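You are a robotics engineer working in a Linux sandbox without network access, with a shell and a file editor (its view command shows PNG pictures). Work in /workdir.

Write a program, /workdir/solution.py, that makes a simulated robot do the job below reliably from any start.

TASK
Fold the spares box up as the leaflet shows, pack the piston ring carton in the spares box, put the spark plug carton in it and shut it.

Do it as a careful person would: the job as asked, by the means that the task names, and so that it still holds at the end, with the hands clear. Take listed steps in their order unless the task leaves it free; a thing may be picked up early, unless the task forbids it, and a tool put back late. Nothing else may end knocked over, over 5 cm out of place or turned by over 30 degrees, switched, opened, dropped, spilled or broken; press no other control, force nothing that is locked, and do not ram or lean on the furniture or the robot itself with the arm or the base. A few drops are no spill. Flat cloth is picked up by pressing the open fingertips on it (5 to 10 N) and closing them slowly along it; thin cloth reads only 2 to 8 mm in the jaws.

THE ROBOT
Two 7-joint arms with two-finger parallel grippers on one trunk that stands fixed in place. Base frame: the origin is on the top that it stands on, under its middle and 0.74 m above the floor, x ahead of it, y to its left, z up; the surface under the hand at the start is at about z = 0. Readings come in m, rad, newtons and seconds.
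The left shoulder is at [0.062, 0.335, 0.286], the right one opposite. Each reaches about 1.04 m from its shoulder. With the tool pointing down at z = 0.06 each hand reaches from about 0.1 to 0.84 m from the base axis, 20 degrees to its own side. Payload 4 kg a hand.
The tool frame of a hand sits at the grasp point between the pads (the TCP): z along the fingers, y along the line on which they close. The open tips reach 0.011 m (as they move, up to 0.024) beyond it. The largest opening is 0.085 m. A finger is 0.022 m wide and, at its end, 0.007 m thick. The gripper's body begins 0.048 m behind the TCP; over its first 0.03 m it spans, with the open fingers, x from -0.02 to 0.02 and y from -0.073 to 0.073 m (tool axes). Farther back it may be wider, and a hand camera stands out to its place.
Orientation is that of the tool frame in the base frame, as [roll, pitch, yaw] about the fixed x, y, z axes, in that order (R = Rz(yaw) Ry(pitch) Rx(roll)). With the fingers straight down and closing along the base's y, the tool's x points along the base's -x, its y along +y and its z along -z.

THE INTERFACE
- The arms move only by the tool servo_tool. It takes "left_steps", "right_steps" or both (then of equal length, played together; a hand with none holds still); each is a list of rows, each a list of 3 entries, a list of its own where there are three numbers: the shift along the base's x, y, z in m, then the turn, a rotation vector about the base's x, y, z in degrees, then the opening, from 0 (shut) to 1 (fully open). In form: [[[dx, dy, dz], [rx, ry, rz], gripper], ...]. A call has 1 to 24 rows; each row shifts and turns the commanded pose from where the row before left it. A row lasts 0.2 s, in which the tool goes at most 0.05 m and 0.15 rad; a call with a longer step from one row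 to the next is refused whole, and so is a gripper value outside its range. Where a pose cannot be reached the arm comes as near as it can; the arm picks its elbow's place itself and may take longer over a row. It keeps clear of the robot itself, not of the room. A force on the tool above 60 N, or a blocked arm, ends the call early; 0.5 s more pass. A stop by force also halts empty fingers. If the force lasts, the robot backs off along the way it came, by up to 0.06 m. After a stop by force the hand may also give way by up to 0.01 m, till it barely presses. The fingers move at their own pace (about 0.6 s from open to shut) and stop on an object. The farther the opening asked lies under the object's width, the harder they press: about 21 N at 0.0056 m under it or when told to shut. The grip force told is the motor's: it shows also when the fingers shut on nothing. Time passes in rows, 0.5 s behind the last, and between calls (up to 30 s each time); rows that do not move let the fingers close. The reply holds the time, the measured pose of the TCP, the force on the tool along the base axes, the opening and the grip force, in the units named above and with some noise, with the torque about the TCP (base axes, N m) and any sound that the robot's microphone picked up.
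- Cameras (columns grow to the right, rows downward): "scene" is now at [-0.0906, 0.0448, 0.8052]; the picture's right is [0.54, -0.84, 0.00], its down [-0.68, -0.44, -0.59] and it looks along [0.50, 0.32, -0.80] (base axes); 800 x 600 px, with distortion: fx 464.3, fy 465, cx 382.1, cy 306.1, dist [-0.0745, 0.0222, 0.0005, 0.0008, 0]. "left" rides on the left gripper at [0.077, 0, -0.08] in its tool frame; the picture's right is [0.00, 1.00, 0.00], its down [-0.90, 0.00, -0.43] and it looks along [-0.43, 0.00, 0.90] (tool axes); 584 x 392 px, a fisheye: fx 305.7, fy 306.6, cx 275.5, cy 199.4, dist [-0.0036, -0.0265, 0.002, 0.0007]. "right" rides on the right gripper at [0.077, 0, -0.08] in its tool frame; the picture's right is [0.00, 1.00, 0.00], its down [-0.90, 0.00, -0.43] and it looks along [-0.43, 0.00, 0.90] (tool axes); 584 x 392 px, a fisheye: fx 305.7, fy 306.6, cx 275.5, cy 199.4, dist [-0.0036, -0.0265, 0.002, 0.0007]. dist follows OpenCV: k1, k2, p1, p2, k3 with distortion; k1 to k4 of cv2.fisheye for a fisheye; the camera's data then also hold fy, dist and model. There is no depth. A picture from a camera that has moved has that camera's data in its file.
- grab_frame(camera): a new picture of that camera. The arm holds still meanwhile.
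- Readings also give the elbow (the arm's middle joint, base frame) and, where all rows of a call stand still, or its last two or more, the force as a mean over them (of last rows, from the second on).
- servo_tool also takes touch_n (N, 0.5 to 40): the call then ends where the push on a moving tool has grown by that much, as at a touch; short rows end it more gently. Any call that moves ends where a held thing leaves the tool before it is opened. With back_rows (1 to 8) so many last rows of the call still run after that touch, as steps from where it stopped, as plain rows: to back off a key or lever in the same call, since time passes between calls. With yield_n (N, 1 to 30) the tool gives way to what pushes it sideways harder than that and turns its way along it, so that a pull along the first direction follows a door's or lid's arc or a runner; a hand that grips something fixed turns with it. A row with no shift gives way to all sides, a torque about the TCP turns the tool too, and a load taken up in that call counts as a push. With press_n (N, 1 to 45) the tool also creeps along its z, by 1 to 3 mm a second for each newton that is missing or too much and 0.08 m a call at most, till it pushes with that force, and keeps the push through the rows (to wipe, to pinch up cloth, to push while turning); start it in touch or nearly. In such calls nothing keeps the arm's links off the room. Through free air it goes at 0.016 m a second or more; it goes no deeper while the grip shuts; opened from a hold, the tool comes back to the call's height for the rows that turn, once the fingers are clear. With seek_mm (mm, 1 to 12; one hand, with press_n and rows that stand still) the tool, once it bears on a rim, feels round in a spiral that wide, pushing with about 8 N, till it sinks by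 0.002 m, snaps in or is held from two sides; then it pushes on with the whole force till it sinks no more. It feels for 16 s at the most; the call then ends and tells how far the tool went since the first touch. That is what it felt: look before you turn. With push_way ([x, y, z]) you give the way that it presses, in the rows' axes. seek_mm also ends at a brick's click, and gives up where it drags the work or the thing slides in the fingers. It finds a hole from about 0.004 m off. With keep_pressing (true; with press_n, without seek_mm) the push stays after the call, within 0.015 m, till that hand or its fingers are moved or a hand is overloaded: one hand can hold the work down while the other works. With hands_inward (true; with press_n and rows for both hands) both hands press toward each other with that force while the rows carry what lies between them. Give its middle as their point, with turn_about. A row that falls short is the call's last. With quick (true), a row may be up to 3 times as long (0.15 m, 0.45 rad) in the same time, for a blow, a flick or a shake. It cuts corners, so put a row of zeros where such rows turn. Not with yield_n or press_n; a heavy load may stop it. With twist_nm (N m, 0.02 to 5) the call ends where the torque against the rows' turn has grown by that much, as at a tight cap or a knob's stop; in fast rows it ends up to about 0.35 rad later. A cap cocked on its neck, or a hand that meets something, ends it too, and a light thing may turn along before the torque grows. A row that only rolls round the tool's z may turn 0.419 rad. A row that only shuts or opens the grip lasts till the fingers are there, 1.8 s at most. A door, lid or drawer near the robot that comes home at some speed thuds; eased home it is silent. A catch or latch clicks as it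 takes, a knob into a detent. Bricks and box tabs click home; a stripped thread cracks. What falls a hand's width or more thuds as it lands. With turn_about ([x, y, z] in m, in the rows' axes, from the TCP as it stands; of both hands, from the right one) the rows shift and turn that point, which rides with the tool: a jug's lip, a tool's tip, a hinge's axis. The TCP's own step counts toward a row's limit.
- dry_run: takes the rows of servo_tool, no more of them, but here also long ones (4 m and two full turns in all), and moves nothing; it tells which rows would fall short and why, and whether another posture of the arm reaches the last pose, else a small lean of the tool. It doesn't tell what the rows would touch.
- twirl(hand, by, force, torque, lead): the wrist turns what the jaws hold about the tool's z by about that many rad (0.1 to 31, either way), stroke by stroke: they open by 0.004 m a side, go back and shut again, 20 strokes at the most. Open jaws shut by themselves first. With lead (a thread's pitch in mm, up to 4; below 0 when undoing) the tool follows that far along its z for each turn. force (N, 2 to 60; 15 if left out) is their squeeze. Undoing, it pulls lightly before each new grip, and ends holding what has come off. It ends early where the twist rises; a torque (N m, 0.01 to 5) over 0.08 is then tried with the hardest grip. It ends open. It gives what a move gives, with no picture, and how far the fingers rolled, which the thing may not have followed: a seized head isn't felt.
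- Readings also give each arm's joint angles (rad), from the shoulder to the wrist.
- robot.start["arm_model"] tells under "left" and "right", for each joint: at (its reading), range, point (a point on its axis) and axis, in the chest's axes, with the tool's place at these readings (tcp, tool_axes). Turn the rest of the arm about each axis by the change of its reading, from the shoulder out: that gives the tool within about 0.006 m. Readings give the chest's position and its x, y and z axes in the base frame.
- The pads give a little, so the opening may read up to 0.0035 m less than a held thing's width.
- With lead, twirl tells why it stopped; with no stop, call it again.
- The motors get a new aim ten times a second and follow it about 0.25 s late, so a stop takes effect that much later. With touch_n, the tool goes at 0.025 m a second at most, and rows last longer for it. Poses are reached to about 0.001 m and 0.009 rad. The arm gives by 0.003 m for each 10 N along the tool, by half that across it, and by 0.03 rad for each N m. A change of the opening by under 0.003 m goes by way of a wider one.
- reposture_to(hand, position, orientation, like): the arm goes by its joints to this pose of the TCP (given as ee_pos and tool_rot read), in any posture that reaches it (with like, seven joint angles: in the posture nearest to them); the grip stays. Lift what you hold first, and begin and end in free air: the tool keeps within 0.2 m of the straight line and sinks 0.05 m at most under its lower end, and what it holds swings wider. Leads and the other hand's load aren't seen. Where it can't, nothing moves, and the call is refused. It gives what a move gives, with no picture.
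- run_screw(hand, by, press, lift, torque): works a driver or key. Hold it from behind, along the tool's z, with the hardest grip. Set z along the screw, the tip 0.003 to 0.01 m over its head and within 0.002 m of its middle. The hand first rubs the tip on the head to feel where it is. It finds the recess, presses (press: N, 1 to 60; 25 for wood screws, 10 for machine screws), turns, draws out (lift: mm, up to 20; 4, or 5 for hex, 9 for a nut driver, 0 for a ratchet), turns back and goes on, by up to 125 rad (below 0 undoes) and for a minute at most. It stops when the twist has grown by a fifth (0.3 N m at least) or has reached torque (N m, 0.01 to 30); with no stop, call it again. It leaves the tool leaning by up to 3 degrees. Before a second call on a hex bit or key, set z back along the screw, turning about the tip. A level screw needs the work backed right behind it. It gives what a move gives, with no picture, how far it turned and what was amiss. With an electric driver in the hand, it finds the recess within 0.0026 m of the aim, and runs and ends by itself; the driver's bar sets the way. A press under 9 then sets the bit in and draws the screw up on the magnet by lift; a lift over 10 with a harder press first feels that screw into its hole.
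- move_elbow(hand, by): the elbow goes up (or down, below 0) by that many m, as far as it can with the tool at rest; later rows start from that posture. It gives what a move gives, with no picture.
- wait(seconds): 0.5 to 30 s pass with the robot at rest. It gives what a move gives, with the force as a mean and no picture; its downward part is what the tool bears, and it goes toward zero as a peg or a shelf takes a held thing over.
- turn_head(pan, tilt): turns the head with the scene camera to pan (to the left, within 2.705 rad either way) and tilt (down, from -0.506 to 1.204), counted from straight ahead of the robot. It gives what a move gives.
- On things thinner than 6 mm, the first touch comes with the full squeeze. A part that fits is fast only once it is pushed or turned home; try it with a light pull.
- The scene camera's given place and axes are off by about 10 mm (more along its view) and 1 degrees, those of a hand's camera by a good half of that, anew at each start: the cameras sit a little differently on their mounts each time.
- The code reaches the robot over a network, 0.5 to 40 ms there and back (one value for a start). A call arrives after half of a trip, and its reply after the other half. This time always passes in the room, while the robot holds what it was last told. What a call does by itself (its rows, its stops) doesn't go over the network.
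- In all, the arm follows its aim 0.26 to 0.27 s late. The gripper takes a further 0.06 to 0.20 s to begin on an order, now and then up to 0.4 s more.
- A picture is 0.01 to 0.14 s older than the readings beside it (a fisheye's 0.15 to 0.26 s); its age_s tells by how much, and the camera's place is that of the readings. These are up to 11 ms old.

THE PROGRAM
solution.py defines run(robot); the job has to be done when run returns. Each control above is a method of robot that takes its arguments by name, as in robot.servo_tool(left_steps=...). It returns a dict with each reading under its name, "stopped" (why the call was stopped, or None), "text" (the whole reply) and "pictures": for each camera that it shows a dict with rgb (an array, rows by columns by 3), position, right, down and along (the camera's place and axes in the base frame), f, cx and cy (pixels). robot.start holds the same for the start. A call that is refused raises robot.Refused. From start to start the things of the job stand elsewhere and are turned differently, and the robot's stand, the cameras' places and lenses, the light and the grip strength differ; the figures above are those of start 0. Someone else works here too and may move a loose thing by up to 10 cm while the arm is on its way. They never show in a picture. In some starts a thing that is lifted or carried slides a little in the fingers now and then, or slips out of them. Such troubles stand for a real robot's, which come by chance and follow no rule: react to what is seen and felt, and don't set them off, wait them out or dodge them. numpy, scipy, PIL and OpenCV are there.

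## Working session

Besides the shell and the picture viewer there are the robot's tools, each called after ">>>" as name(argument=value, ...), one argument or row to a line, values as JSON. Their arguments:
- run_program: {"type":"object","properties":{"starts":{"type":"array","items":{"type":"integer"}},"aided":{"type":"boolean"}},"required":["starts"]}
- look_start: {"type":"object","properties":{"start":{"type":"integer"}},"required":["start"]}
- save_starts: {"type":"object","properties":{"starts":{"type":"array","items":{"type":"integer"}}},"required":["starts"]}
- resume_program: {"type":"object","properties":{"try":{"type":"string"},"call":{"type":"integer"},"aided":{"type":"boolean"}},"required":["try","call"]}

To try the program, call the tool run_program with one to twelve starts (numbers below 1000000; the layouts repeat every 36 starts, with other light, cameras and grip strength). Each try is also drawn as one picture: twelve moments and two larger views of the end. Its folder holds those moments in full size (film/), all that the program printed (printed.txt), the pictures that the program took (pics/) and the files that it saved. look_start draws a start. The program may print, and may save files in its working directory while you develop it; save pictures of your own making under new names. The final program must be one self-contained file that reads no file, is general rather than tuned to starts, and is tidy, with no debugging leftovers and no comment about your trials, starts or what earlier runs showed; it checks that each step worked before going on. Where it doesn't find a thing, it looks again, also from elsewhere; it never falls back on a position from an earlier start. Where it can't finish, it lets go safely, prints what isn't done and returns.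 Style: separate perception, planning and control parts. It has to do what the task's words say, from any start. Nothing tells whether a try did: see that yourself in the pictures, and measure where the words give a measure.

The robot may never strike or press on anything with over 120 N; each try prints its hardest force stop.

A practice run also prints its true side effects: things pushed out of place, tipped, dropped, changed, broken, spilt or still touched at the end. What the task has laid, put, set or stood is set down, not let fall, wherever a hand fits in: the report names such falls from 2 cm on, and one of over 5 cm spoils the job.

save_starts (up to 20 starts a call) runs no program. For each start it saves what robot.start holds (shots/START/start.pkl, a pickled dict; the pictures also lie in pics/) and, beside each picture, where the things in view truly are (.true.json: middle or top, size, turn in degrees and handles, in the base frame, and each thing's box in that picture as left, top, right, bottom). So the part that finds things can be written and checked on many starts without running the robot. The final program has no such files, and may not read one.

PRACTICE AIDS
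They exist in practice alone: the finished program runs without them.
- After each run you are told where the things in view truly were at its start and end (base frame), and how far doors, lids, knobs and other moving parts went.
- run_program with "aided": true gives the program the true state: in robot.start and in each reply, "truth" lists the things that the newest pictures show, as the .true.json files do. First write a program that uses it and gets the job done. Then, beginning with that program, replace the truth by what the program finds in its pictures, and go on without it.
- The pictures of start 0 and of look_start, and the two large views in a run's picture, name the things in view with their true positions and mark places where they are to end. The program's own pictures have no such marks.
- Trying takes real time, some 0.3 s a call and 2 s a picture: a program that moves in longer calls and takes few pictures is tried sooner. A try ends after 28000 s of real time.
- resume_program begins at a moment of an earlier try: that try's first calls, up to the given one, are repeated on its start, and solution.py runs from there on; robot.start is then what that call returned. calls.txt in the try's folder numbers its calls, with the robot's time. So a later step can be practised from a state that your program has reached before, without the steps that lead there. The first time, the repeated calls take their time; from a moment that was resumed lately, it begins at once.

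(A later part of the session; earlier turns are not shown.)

```bash
cd /workdir && for d in runs/054_start* runs/049_start*; do echo -n "$d: "; awk '/== the far ears/{f=1} f{print} /== the front wall|FAILED/{if(f)exit}' $d/log.txt | grep -E "fly/fly r|straighten|meet_edge|curl_front r" | head -9 | sed -E 's/^[0-9]+ [0-9]+s [a-z_]+\/[a-z_]+ //; s/ box\([^)]*\)//' | tr '\n' '|' | cut -c1-260; echo; done; awk '/== the near ears/{f=1} f{print} /== the far ears/{if(f)exit}' runs/054_start14/log.txt | grep -E " r\(|straighten" | cut -c1-150
```

```text
runs/054_start10: r(200,-20,49) |r(196,-18,5.9) |r(196,-17,0.0) F(-0,-0,2) |r(191,-17,-0.2) F(6,-0,2) |r(191,-17,-0.1) F(9,-1,2) |r(172,-17,54) F(6,-1,2) fw=14 wt=20 iw=14 |r(204,-17,11) fw=0 wt=4 iw=-1 |r(196,-17,5.9) |r(195,-16,-0.1) |

runs/054_start11: r(200,-18,52) |r(195,-17,7.4) |r(195,-17,0.0) |r(189,-18,0.2) F(4,-1,0) |r(189,-18,0.2) F(7,-1,0) |r(189,-18,0.3) F(9,0,-0) |r(169,-17,56) F(5,-3,2) fw=15 wt=21 iw=14 |r(205,-18,11) fw=0 wt=4 iw=-1 |r(196,-18,7.1) |

runs/054_start12: r(198,-19,49) |r(195,-19,6.9) |r(196,-18,0.0) |r(191,-18,0.1) F(6,-0,2) |r(191,-18,0.2) F(9,0,1) |r(170,-18,53) F(6,-0,2) fw=12 wt=26 iw=14 |r(205,-18,11) fw=-0 wt=7 iw=-0 |r(197,-17,6.3) |r(197,-17,-0.1) |

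runs/054_start13: r(201,-18,51) |r(196,-17,7.1) |r(196,-17,0.0) |r(189,-17,0.0) F(5,-1,1) |r(189,-17,0.0) F(8,0,1) |r(189,-17,0.0) F(9,1,1) |r(163,-16,54) wt=3 iw=-2 |r(204,-18,11) |r(196,-17,6.1) |

runs/054_start14: r(199,-17,55) |r(196,-18,8.6) |r(196,-17,3.2) |r(189,-17,0.5) F(5,1,1) |r(189,-17,0.6) F(8,-1,2) |r(189,-17,0.6) F(9,-1,3) |r(163,-16,58) |r(204,-17,14) |r(196,-17,9.0) |

runs/054_start15: r(200,-18,51) |r(196,-17,5.7) |r(196,-17,0.1) |r(189,-18,0.1) F(4,-1,4) |r(189,-18,0.2) F(7,-0,2) |r(189,-18,0.3) F(9,1,2) |r(171,-18,55) F(8,-0,2) fw=16 wt=18 iw=14 |r(205,-18,11) fw=-0 wt=4 iw=-0 |r(197,-18,5.2) |

runs/054_start17: r(201,-17,49) |r(196,-16,5.7) |r(196,-16,0.0) |r(191,-17,0.1) F(5,1,-0) |r(191,-17,0.0) F(8,0,1) |r(190,-17,0.0) F(9,-0,2) |r(165,-17,54) wt=5 iw=-2 |r(203,-17,11) |r(195,-17,4.9) |

runs/054_start18: r(200,-20,48) |r(194,-18,6.0) |r(195,-17,0.1) |r(190,-19,-0.1) F(5,1,1) |r(189,-19,0.0) F(8,1,2) |r(189,-19,0.0) F(9,-0,2) |r(162,-18,53) wt=4 iw=-2 |r(203,-17,11) |r(194,-18,5.9) |

runs/054_start19: r(199,-15,49) |r(196,-17,5.7) |r(196,-17,0.3) |r(189,-18,0.1) F(5,0,1) |r(189,-18,0.1) F(8,-1,2) |r(189,-18,0.1) F(9,0,2) |r(169,-18,56) F(5,-0,1) fw=15 wt=21 iw=14 |r(204,-18,11) fw=0 wt=5 iw=-0 |r(195,-18,6.8) |

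runs/054_start20: r(198,-16,51) |r(195,-16,6.2) |r(196,-18,-0.1) F(0,-1,3) |r(190,-18,0.1) F(5,0,3) |r(190,-18,0.2) F(7,0,2) |r(190,-18,0.2) F(9,-0,2) |r(170,-18,54) F(6,0,2) fw=13 wt=23 iw=14 |r(205,-17,11) fw=0 wt=6 iw=-0 |r(196,-17,5.8) |

runs/054_start21: r(197,-19,55) |r(195,-18,8.2) |r(195,-20,1.5) |r(189,-20,0.7) F(6,-1,0) |r(189,-20,0.6) F(7,-1,-0) |r(189,-20,0.3) F(10,-1,1) |r(162,-21,56) |r(204,-19,15) |r(197,-20,9.2) |

runs/054_start8: r(199,-18,50) |r(196,-17,6.2) |r(196,-18,-0.2) |r(188,-18,-0.1) F(4,0,2) |r(188,-18,-0.1) F(8,1,2) |r(188,-18,-0.1) F(9,0,2) |r(169,-18,55) F(6,-1,2) fw=14 wt=22 iw=14 |r(204,-19,11) fw=0 wt=5 iw=-0 |r(196,-18,6.4) |

runs/049_start0: r(200,-17,49) |r(195,-16,5.5) |r(196,-16,-0.1) F(-0,-1,2) |r(190,-17,0.1) F(7,1,2) |r(190,-17,0.1) F(8,0,2) |r(190,-17,0.1) F(9,0,1) |r(168,-16,55) F(6,-1,2) fw=14 wt=24 iw=14 |r(204,-18,10) fw=-0 wt=6 iw=-1 |r(196,-17,5.6) |

runs/049_start1: r(200,-17,48) |r(194,-19,8.2) |r(195,-19,1.6) |r(190,-18,0.0) F(7,0,1) |r(190,-18,0.0) F(9,-1,3) |r(169,-18,55) F(6,-0,2) fw=14 wt=24 iw=14 |r(203,-18,11) fw=0 wt=5 iw=-1 |r(195,-18,6.1) |r(194,-18,0.4) |

runs/049_start2: r(199,-21,49) |r(196,-19,5.7) |r(196,-19,0.1) F(1,-0,2) |r(191,-18,0.1) F(6,0,3) |r(191,-18,0.2) F(8,-0,3) |r(190,-18,0.2) F(10,-2,5) |r(170,-18,55) F(5,1,2) fw=13 wt=24 iw=14 |r(206,-18,12) fw=0 wt=6 iw=-0 |r(197,-17,7.2) |

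runs/049_start3: r(200,-18,50) |r(195,-17,6.3) |r(196,-18,-0.1) F(1,-0,2) |r(189,-18,0.0) F(5,-0,2) |r(189,-18,0.1) F(8,-1,2) |r(189,-18,0.1) F(9,-1,2) |r(169,-18,54) F(6,0,2) fw=13 wt=24 iw=14 |r(204,-18,11) fw=0 wt=6 iw=-0 |r(195,-18,5.6) |

runs/049_start5: r(202,-18,50) |r(197,-17,4.9) |r(196,-17,0.0) F(-0,-1,3) |r(189,-17,0.2) F(5,1,3) |r(189,-17,0.2) F(7,0,3) |r(189,-17,0.2) F(9,-0,3) |r(169,-17,55) F(7,-1,2) fw=13 wt=24 iw=14 |r(204,-17,12) fw=0 wt=6 iw=-0 |r(196,-17,6.5) |

runs/049_start6: r(201,-18,51) |r(196,-17,6.8) |r(196,-17,0.0) |r(189,-16,0.4) F(4,0,1) |r(189,-17,0.4) F(8,2,1) |r(189,-17,0.4) F(9,1,1) |r(162,-16,55) |r(204,-18,12) |r(195,-18,7.1) |

runs/049_start7: r(198,-17,52) |r(195,-17,6.8) |r(196,-17,0.1) F(0,-1,2) |r(189,-17,0.0) F(3,-1,3) |r(189,-17,0.1) F(8,-0,4) |r(189,-17,0.1) F(9,-1,4) |r(169,-16,53) F(7,-2,2) fw=13 wt=24 iw=14 |r(203,-16,12) fw=0 wt=6 iw=-0 |r(196,-16,5.2) |

runs/049_start9: r(200,-19,52) |r(194,-18,7.1) |r(195,-17,-0.2) |r(188,-17,-0.1) F(4,2,2) |r(189,-17,-0.1) F(6,2,2) |r(188,-17,0.0) F(9,2,2) |r(169,-17,54) F(6,-0,1) fw=14 wt=22 iw=14 |r(205,-18,9.5) fw=0 wt=5 iw=-1 |r(197,-18,5.1) |

94 209s fly/fly r(-1.3,-11,74) 
95 212s hold_down/lower r(-1.2,-9.4,17) 
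96 214s press/shift r(-1.0,-9.6,3.6) F(0,-1,3) 
97 215s press/shift r(-1.1,-9.0,3.3) F(1,-4,8) box(-0,2,-0d) 
98 216s press/shift r(-1.1,-9.0,3.2) F(0,-1,10) box(-0,2,-0d) 
116 252s fly/fly r(343,-128,158) 
```

```bash
cd /workdir && for d in runs/054_start*; do echo "$d: $(awk '/== the near ears/{f=1} f{print} /== the far ears/{if(f)exit}' $d/log.txt | grep -cE 'left the tool') $(awk '/== the near ears/{f=1} f{print} /== the far ears/{if(f)exit}' $d/log.txt | grep -E 'fly/fly r|press/shift r|straighten' | sed -E 's/^[0-9]+ [0-9]+s //; s/ box\([^)]*\)//' | cut -c1-70 | tr '\n' '|')"; done; awk '/== the near ears/{f=1} f{print} /== the far ears/{if(f)exit}' runs/054_start14/log.txt | cut -c1-220 | tail -24
```

```text
runs/054_start10: 0 fly/fly r(-2.3,-10,73) |press/shift r(0.9,-8.5,3.5) F(1,-1,3) |press/shift r(0.9,-8.6,3.2) F(1,-2,7) |press/shift r(0.9,-8.5,3.1) F(1,-3,9) |fly/fly r(345,-129,151) |inspect/straighten 0.12 0.27 0.01 1.88 -0.01 0.99 -0.90 like 0.14 0.27|
runs/054_start11: 0 fly/fly r(-0.2,-10,75) |press/shift r(-0.6,-8.3,3.3) F(1,-1,4) |press/shift r(-0.6,-8.0,3.1) F(1,-2,7) |press/shift r(-0.7,-7.9,3.1) F(0,-2,9) |fly/fly r(346,-128,150) |inspect/straighten 0.16 0.27 0.05 1.89 -0.01 0.99 -0.89 like 0.13 0.27|
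runs/054_start12: 0 fly/fly r(1.7,-13,77) |press/shift r(-0.2,-9.0,3.5) |press/shift r(-0.2,-9.0,3.1) F(1,-3,7) |press/shift r(-0.2,-8.9,3.0) F(1,-4,10) |press/shift r(-0.2,-8.8,3.0) F(-0,-2,10) |fly/fly r(347,-131,144) |
runs/054_start13: 0 fly/fly r(-0.1,-9.6,75) |press/shift r(-0.7,-8.6,3.5) F(1,-1,3) |press/shift r(-0.8,-8.6,3.3) F(0,-1,6) |press/shift r(-0.7,-8.6,3.1) F(1,-3,10) |press/shift r(-0.8,-8.6,3.1) F(0,-1,10) |fly/fly r(343,-135,150) |
runs/054_start14: 1 fly/fly r(-1.3,-11,74) |press/shift r(-1.0,-9.6,3.6) F(0,-1,3) |press/shift r(-1.1,-9.0,3.3) F(1,-4,8) |press/shift r(-1.1,-9.0,3.2) F(0,-1,10) |fly/fly r(343,-128,158) |
runs/054_start15: 0 fly/fly r(-0.8,-9.5,74) |press/shift r(-0.0,-8.9,3.5) F(1,1,2) |press/shift r(-0.0,-8.9,3.2) F(1,-3,8) |press/shift r(-0.1,-8.8,3.1) F(1,-2,10) |fly/fly r(346,-125,150) |inspect/straighten 0.15 0.27 0.03 1.89 -0.01 0.99 -0.90 like 0.14 0.26|
runs/054_start17: 0 fly/fly r(0.2,-9.4,75) |press/shift r(-0.0,-8.7,3.4) F(-0,-0,2) |press/shift r(-0.0,-8.6,3.1) F(0,-1,7) |press/shift r(-0.0,-8.5,3.0) F(1,-3,10) |fly/fly r(345,-131,151) |
runs/054_start18: 0 fly/fly r(-0.5,-11,73) |press/shift r(-0.9,-10,3.5) F(-0,-1,2) |press/shift r(-1.0,-10.0,3.2) F(1,-4,8) |press/shift r(-1.0,-9.9,3.2) F(1,-2,9) |fly/fly r(348,-129,148) |inspect/straighten 0.13 0.27 0.02 1.88 -0.01 0.99 -0.88 like 0.13 0.27|
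runs/054_start19: 0 fly/fly r(0.6,-9.7,73) |press/shift r(-0.9,-8.7,3.5) F(1,-1,3) |press/shift r(-0.9,-8.7,3.2) F(0,-3,7) |press/shift r(-0.9,-8.6,3.1) F(1,-3,10) |press/shift r(-0.8,-8.6,3.1) F(0,-1,10) |fly/fly r(346,-129,153) |inspect/straighten 0.14 0.27 0.02 1.88 -0.01 0.99 -0.89 like 0.14 0.27|
runs/054_start20: 0 fly/fly r(-1.3,-10,74) |press/shift r(-1.6,-8.9,3.5) F(-0,-1,2) |press/shift r(-1.6,-8.9,3.1) F(1,-2,7) |press/shift r(-1.6,-8.9,3.0) F(1,-2,10) |fly/fly r(342,-132,146) |inspect/straighten 0.13 0.27 0.01 1.88 -0.00 0.99 -0.90 like 0.14 0.27|
runs/054_start21: 1 fly/fly r(0.8,-11,72) |press/shift r(0.1,-12,3.4) F(0,1,3) |press/shift r(0.1,-12,3.1) F(2,-3,8) |press/shift r(0.1,-12,3.0) F(1,-3,10) |fly/fly r(347,-126,157) |
runs/054_start8: 0 fly/fly r(0.1,-11,74) |press/shift r(-0.3,-9.7,3.5) F(0,-1,2) |press/shift r(-0.4,-9.6,3.2) F(-0,-2,7) |press/shift r(-0.2,-9.6,3.1) F(0,-1,9) |fly/fly r(347,-131,150) |
98 216s press/shift r(-1.1,-9.0,3.2) F(0,-1,10) box(-0,2,-0d) 
99 0s fold_far_ears/confirm v099_left.pkl box(-0,2,-0d)
  FIT confirm err(1.3,-1.4,0.0d) ag0.70/75
100 218s fly/fly l(-117,140,70) box(-0,2,-0d) 
101 219s fold_far_ears/fold_ear l(-118,129,11) box(-0,2,-0d) 
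102 222s fold_far_ears/fold_ear l(-105,59,13) box(-0,2,-0d) fbe=56 
103 224s fold_far_ears/fold_ear l(-104,79,17) w39 box(-0,2,-0d) fbe=58 
104 226s fold_far_ears/fold_ear l(-36,75,16) F(-2,2,0) w31 box(1,2,-1d) fs=91 fbe=147 
105 228s fold_far_ears/fold_ear l(-35,81,16) w15 box(1,2,-1d) fs=96 fbe=169 
106 230s fold_far_ears/fold_ear l(-35,77,72) w28 box(1,1,-1d) fs=86 fbe=90 
107 232s fly/fly l(120,138,69) box(1,1,-1d) 
108 234s fold_far_ears/fold_ear l(118,129,11) F(-1,1,2) box(1,1,-1d) 
109 236s fold_far_ears/fold_ear l(105,58,13) box(1,1,-1d) ffe=56 
110 238s fold_far_ears/fold_ear l(105,79,16) w39 box(1,1,-1d) 
111 241s fold_far_ears/fold_ear l(36,74,17) F(-1,3,0) w31 fs=89 ffe=148 
112 242s fold_far_ears/fold_ear l(36,81,16) w14 box(0,1,-1d) ffe=166 stopped in row 5 (left hand): the held thing left the tool; the commanded pose is now the measured one
113 243s fold_far_ears/fold_ear l(36,82,16) F(1,3,-0) w14 
114 245s fold_far_ears/fold_ear l(36,77,72) w28 fs=86 ffe=90 ns=86 
115 248s fly/fly l(0.5,170,90) 
116 252s fly/fly r(343,-128,158) 
117 256s fly/fly l(-0.2,-21,186) 
118 0s inspect v118_left.pkl
  SEE 1  err(0.0,-1.3,0.7d) ag0.91 fbe=89/89(0.75) ffe=88/90(0.62)
== the far ears 323s fs=86 ffe=90 fbe=89 ns=86 nfe=89 nbe=88
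```

```bash
cd /workdir && for s in 13 17; do echo "#### $s"; awk '/== the back wall/{f=1} f{print} /== packing the piston|FAILED/{if(f)exit}' runs/054_start$s/log.txt | cut -c1-230 | head -42; done; cat drop_test.py dr.sh ed.py
```

```text
#### 13
== the back wall 801s fw=90 wt=81 iw=98 bw=44 lid=8 fl=56 fs=90 ffe=90 fbe=89 fwi=90 ns=89 nfe=90 nbe=90 nwi=91
257 568s right_well_away/fly r(406,-427,321) 
258 571s fly/fly l(241,-3.0,84) w86 
259 0s pick/hover_over v259_left.pkl
  CARTON piston 0.20 off 1 0d 
260 572s fly/fly l(240,-4.9,68) w66 
261 576s carry/pick l(239,-4.9,8.4) w66 
262 577s pick/set_opening l(239,-4.8,5.1) w49 
263 580s bring/fly l(-4.4,23,79) w49 
264 0s carry/confirm v264_left.pkl
  FIT confirm err(-0.2,0.0,0.4d) ag0.83/42
265 583s carry/set_down l(-3.8,24,39) w38 stopped in row 10 (left hand): the held thing left the tool; the commanded pose is now the measured one
266 584s carry/set_down l(-3.9,24,21) w38 stopped in row 5 (left hand): the force on the tool changed by as much as was asked; the commanded pose now lies on the row's line, as far along as the tool got
  SETBACK the piston ring carton did not come to rest as it should
267 585s withdraw/shift r(406,-427,320) 
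268 587s withdraw/shift l(-3.8,24,120) w38 
269 591s fly/fly l(1.0,-20,223) 
270 0s pack/inspect v270_left.pkl
  SEE 1  err(-0.6,-0.4,0.3d) ag0.63
271 596s fly/fly l(-3.4,23,84) w85 
272 0s pick/hover_over v272_left.pkl
  CARTON piston 0.18 off 4 1d 
273 598s fly/fly l(-7.5,23,68) w66 
274 602s carry/pick l(-6.7,24,11) w66 
275 603s pick/set_opening l(-6.7,24,8.1) w49 
276 605s bring/fly l(-3.9,23,79) w49 
277 0s carry/confirm v277_left.pkl
  FIT confirm err(-0.2,-1.8,0.4d) ag0.85/42
278 609s carry/set_down l(-3.2,24,7.9) w49 stopped in row 16 (left hand): the force on the tool changed by as much as was asked; the commanded pose now lies on the row's line, as far along as the tool got
279 610s set_down/set_opening l(-3.2,24,9.6) w58 
280 612s set_down/shift l(-3.9,24,75) w58 
281 616s fly/fly l(-1.4,-21,221) 
282 0s pack/inspect v282_left.pkl
  SEE 1  err(-0.8,-0.4,0.3d) ag0.66
== packing the piston ring carton 862s fw=90 wt=81 iw=98 bw=44 lid=8 fl=56 fs=90 ffe=90 fbe=89 fwi=90 ns=89 nfe=90 nbe=90 nwi=91
#### 17
== the back wall 733s fw=90 wt=81 iw=98 bw=44 lid=9 fl=56 fs=90 ffe=90 fbe=89 fwi=89 ns=89 nfe=90 nbe=88 nwi=92
260 567s right_well_away/fly r(421,-414,319) box(2,1,0d) 
261 572s fly/fly l(195,26,84) w85 box(2,1,0d) 
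262 0s pick/hover_over v262_left.pkl box(2,1,0d)
  CARTON piston 0.24 off 4 0d 
263 574s fly/fly l(193,25,69) w66 box(2,1,0d) 
264 577s carry/pick l(194,24,7.6) w66 box(2,1,0d) 
265 578s pick/set_opening l(195,23,5.0) w49 box(2,1,0d) 
266 581s bring/fly l(-1.9,21,81) w49 box(2,1,0d) 
267 0s carry/confirm v267_left.pkl box(2,1,0d)
  FIT confirm err(-2.7,-0.7,-0.2d) ag0.68/54
268 584s carry/set_down l(-4.7,23,21) w38 box(2,1,0d) stopped in row 14 (left hand): the force on the tool changed by as much as was asked; the commanded pose now lies on the row's line, as far along as the tool got
  SETBACK the piston ring carton did not come to rest as it should
269 586s withdraw/shift l(-6.4,25,121) w38 box(2,1,0d) 
270 587s withdraw/shift r(421,-414,319) box(2,1,0d) 
271 592s fly/fly l(0.2,-20,220) box(2,1,0d) 
272 0s pack/inspect v272_left.pkl box(2,1,0d)
  SEE 1  err(-1.7,-1.1,-0.3d) ag0.68
273 597s fly/fly l(-3.3,22,87) w85 box(2,1,0d) 
274 0s pick/hover_over v274_left.pkl box(2,1,0d)
  CARTON piston 0.19 off 5 0d 
275 599s fly/fly l(-8.4,24,68) w66 box(2,1,0d) 
276 602s carry/pick l(-8.2,23,11) w66 box(2,1,0d) 
277 604s pick/set_opening l(-8.2,23,7.8) w49 box(2,1,0d) 
278 605s bring/fly l(-2.2,23,80) w49 box(2,1,0d) 
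279 0s carry/confirm v279_left.pkl box(2,1,0d)
  FIT confirm err(-5.9,-1.1,-0.2d) ag0.67/55
280 609s carry/set_down l(-5.6,26,7.6) w49 box(2,1,0d) stopped in row 16 (left hand): the force on the tool changed by as much as was asked; the commanded pose now lies on the row's line, as far along as the tool got
281 611s set_down/set_opening l(-6.2,25,9.4) w58 box(2,1,0d) 
282 612s set_down/shift l(-7.0,25,75) w58 box(2,1,0d) 
283 616s fly/fly l(0.4,-21,222) box(2,1,0d) 
284 0s pack/inspect v284_left.pkl box(2,1,0d)
  SEE 1  err(-1.4,-1.1,-0.2d) ag0.67
== packing the piston ring carton 790s fw=90 wt=81 iw=98 bw=44 lid=8 fl=56 fs=90 ffe=90 fbe=89 fwi=89 ns=89 nfe=90 nbe=88 nwi=92
"dev: drop a carton at chosen places and let the job recover"
import harness, core, numpy as np
from core import *
def tell(p,job,what):
    f=job.watch.box.frame; o=what
    for c in CARTONS:
        t=p.T[c.name]; o+=' | %s %s yaw%.0f tilt%s%s'%(c.name[:5],np.round(f.local(t['centre'])*1000).astype(int).tolist(),wrap(t['yaw']-f.yaw,180),t.get('tilt'),'' if c.name in p.fresh else ' stale')
    p.say('##',o)
def drops(cases):
    def hook(name,job,p):
        if name!='shutting the lid': return
        w,a,k=job.watch,job.arms,job.carrier
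        for i,u,v,yaw in cases:
            c=CARTONS[i]
            try:
                k.pick(c); place=w.box.frame.moved(u,v,yaw)
                g=carton_grip(c,place,0.032,a.aim[LEFT].opening); g=raised(g,lambda x:RIM+0.023)
                a.fly(LEFT,g._replace(p=g.p+w.box.frame.R@(0.03,0,0)),lambda x:RIM+0.023)
                a.move(LEFT,[g._replace(opening=c.size[1]+0.004,p=g.p+w.box.frame.R@(0.02,0,0)),g._replace(opening=c.size[1]+0.004,p=g.p-w.box.frame.R@(0.02,0,0))],step=0.012)
                a.withdraw(); w.inspect(); tell(p,job,'DROPPED %s'%((i,u,v,yaw),))
                job.pack(c); tell(p,job,'REPACKED')
            except (Setback,Unfinished) as e:
                tell(p,job,'GAVE UP %s'%e); a.withdraw()
        raise Exception('end of test')
    return hook
grep -E "^##|SETBACK|CARTON.*tilt|pick/slide|pick/set_op|pick/shift|set_down l|FAILED|Error" runs/$(ls runs | tail -1)/log.txt | grep -v hover_over | sed 's/stopped in row \([0-9]*\).*/STOP\1/; s/^[0-9]* [0-9]*s //' | cut -c1-130
def sub(f,a,b):
    f='/workdir/'+f; s=open(f).read(); assert s.count(a)==1,(f,a,s.count(a)); open(f,'w').write(s.replace(a,b))
```

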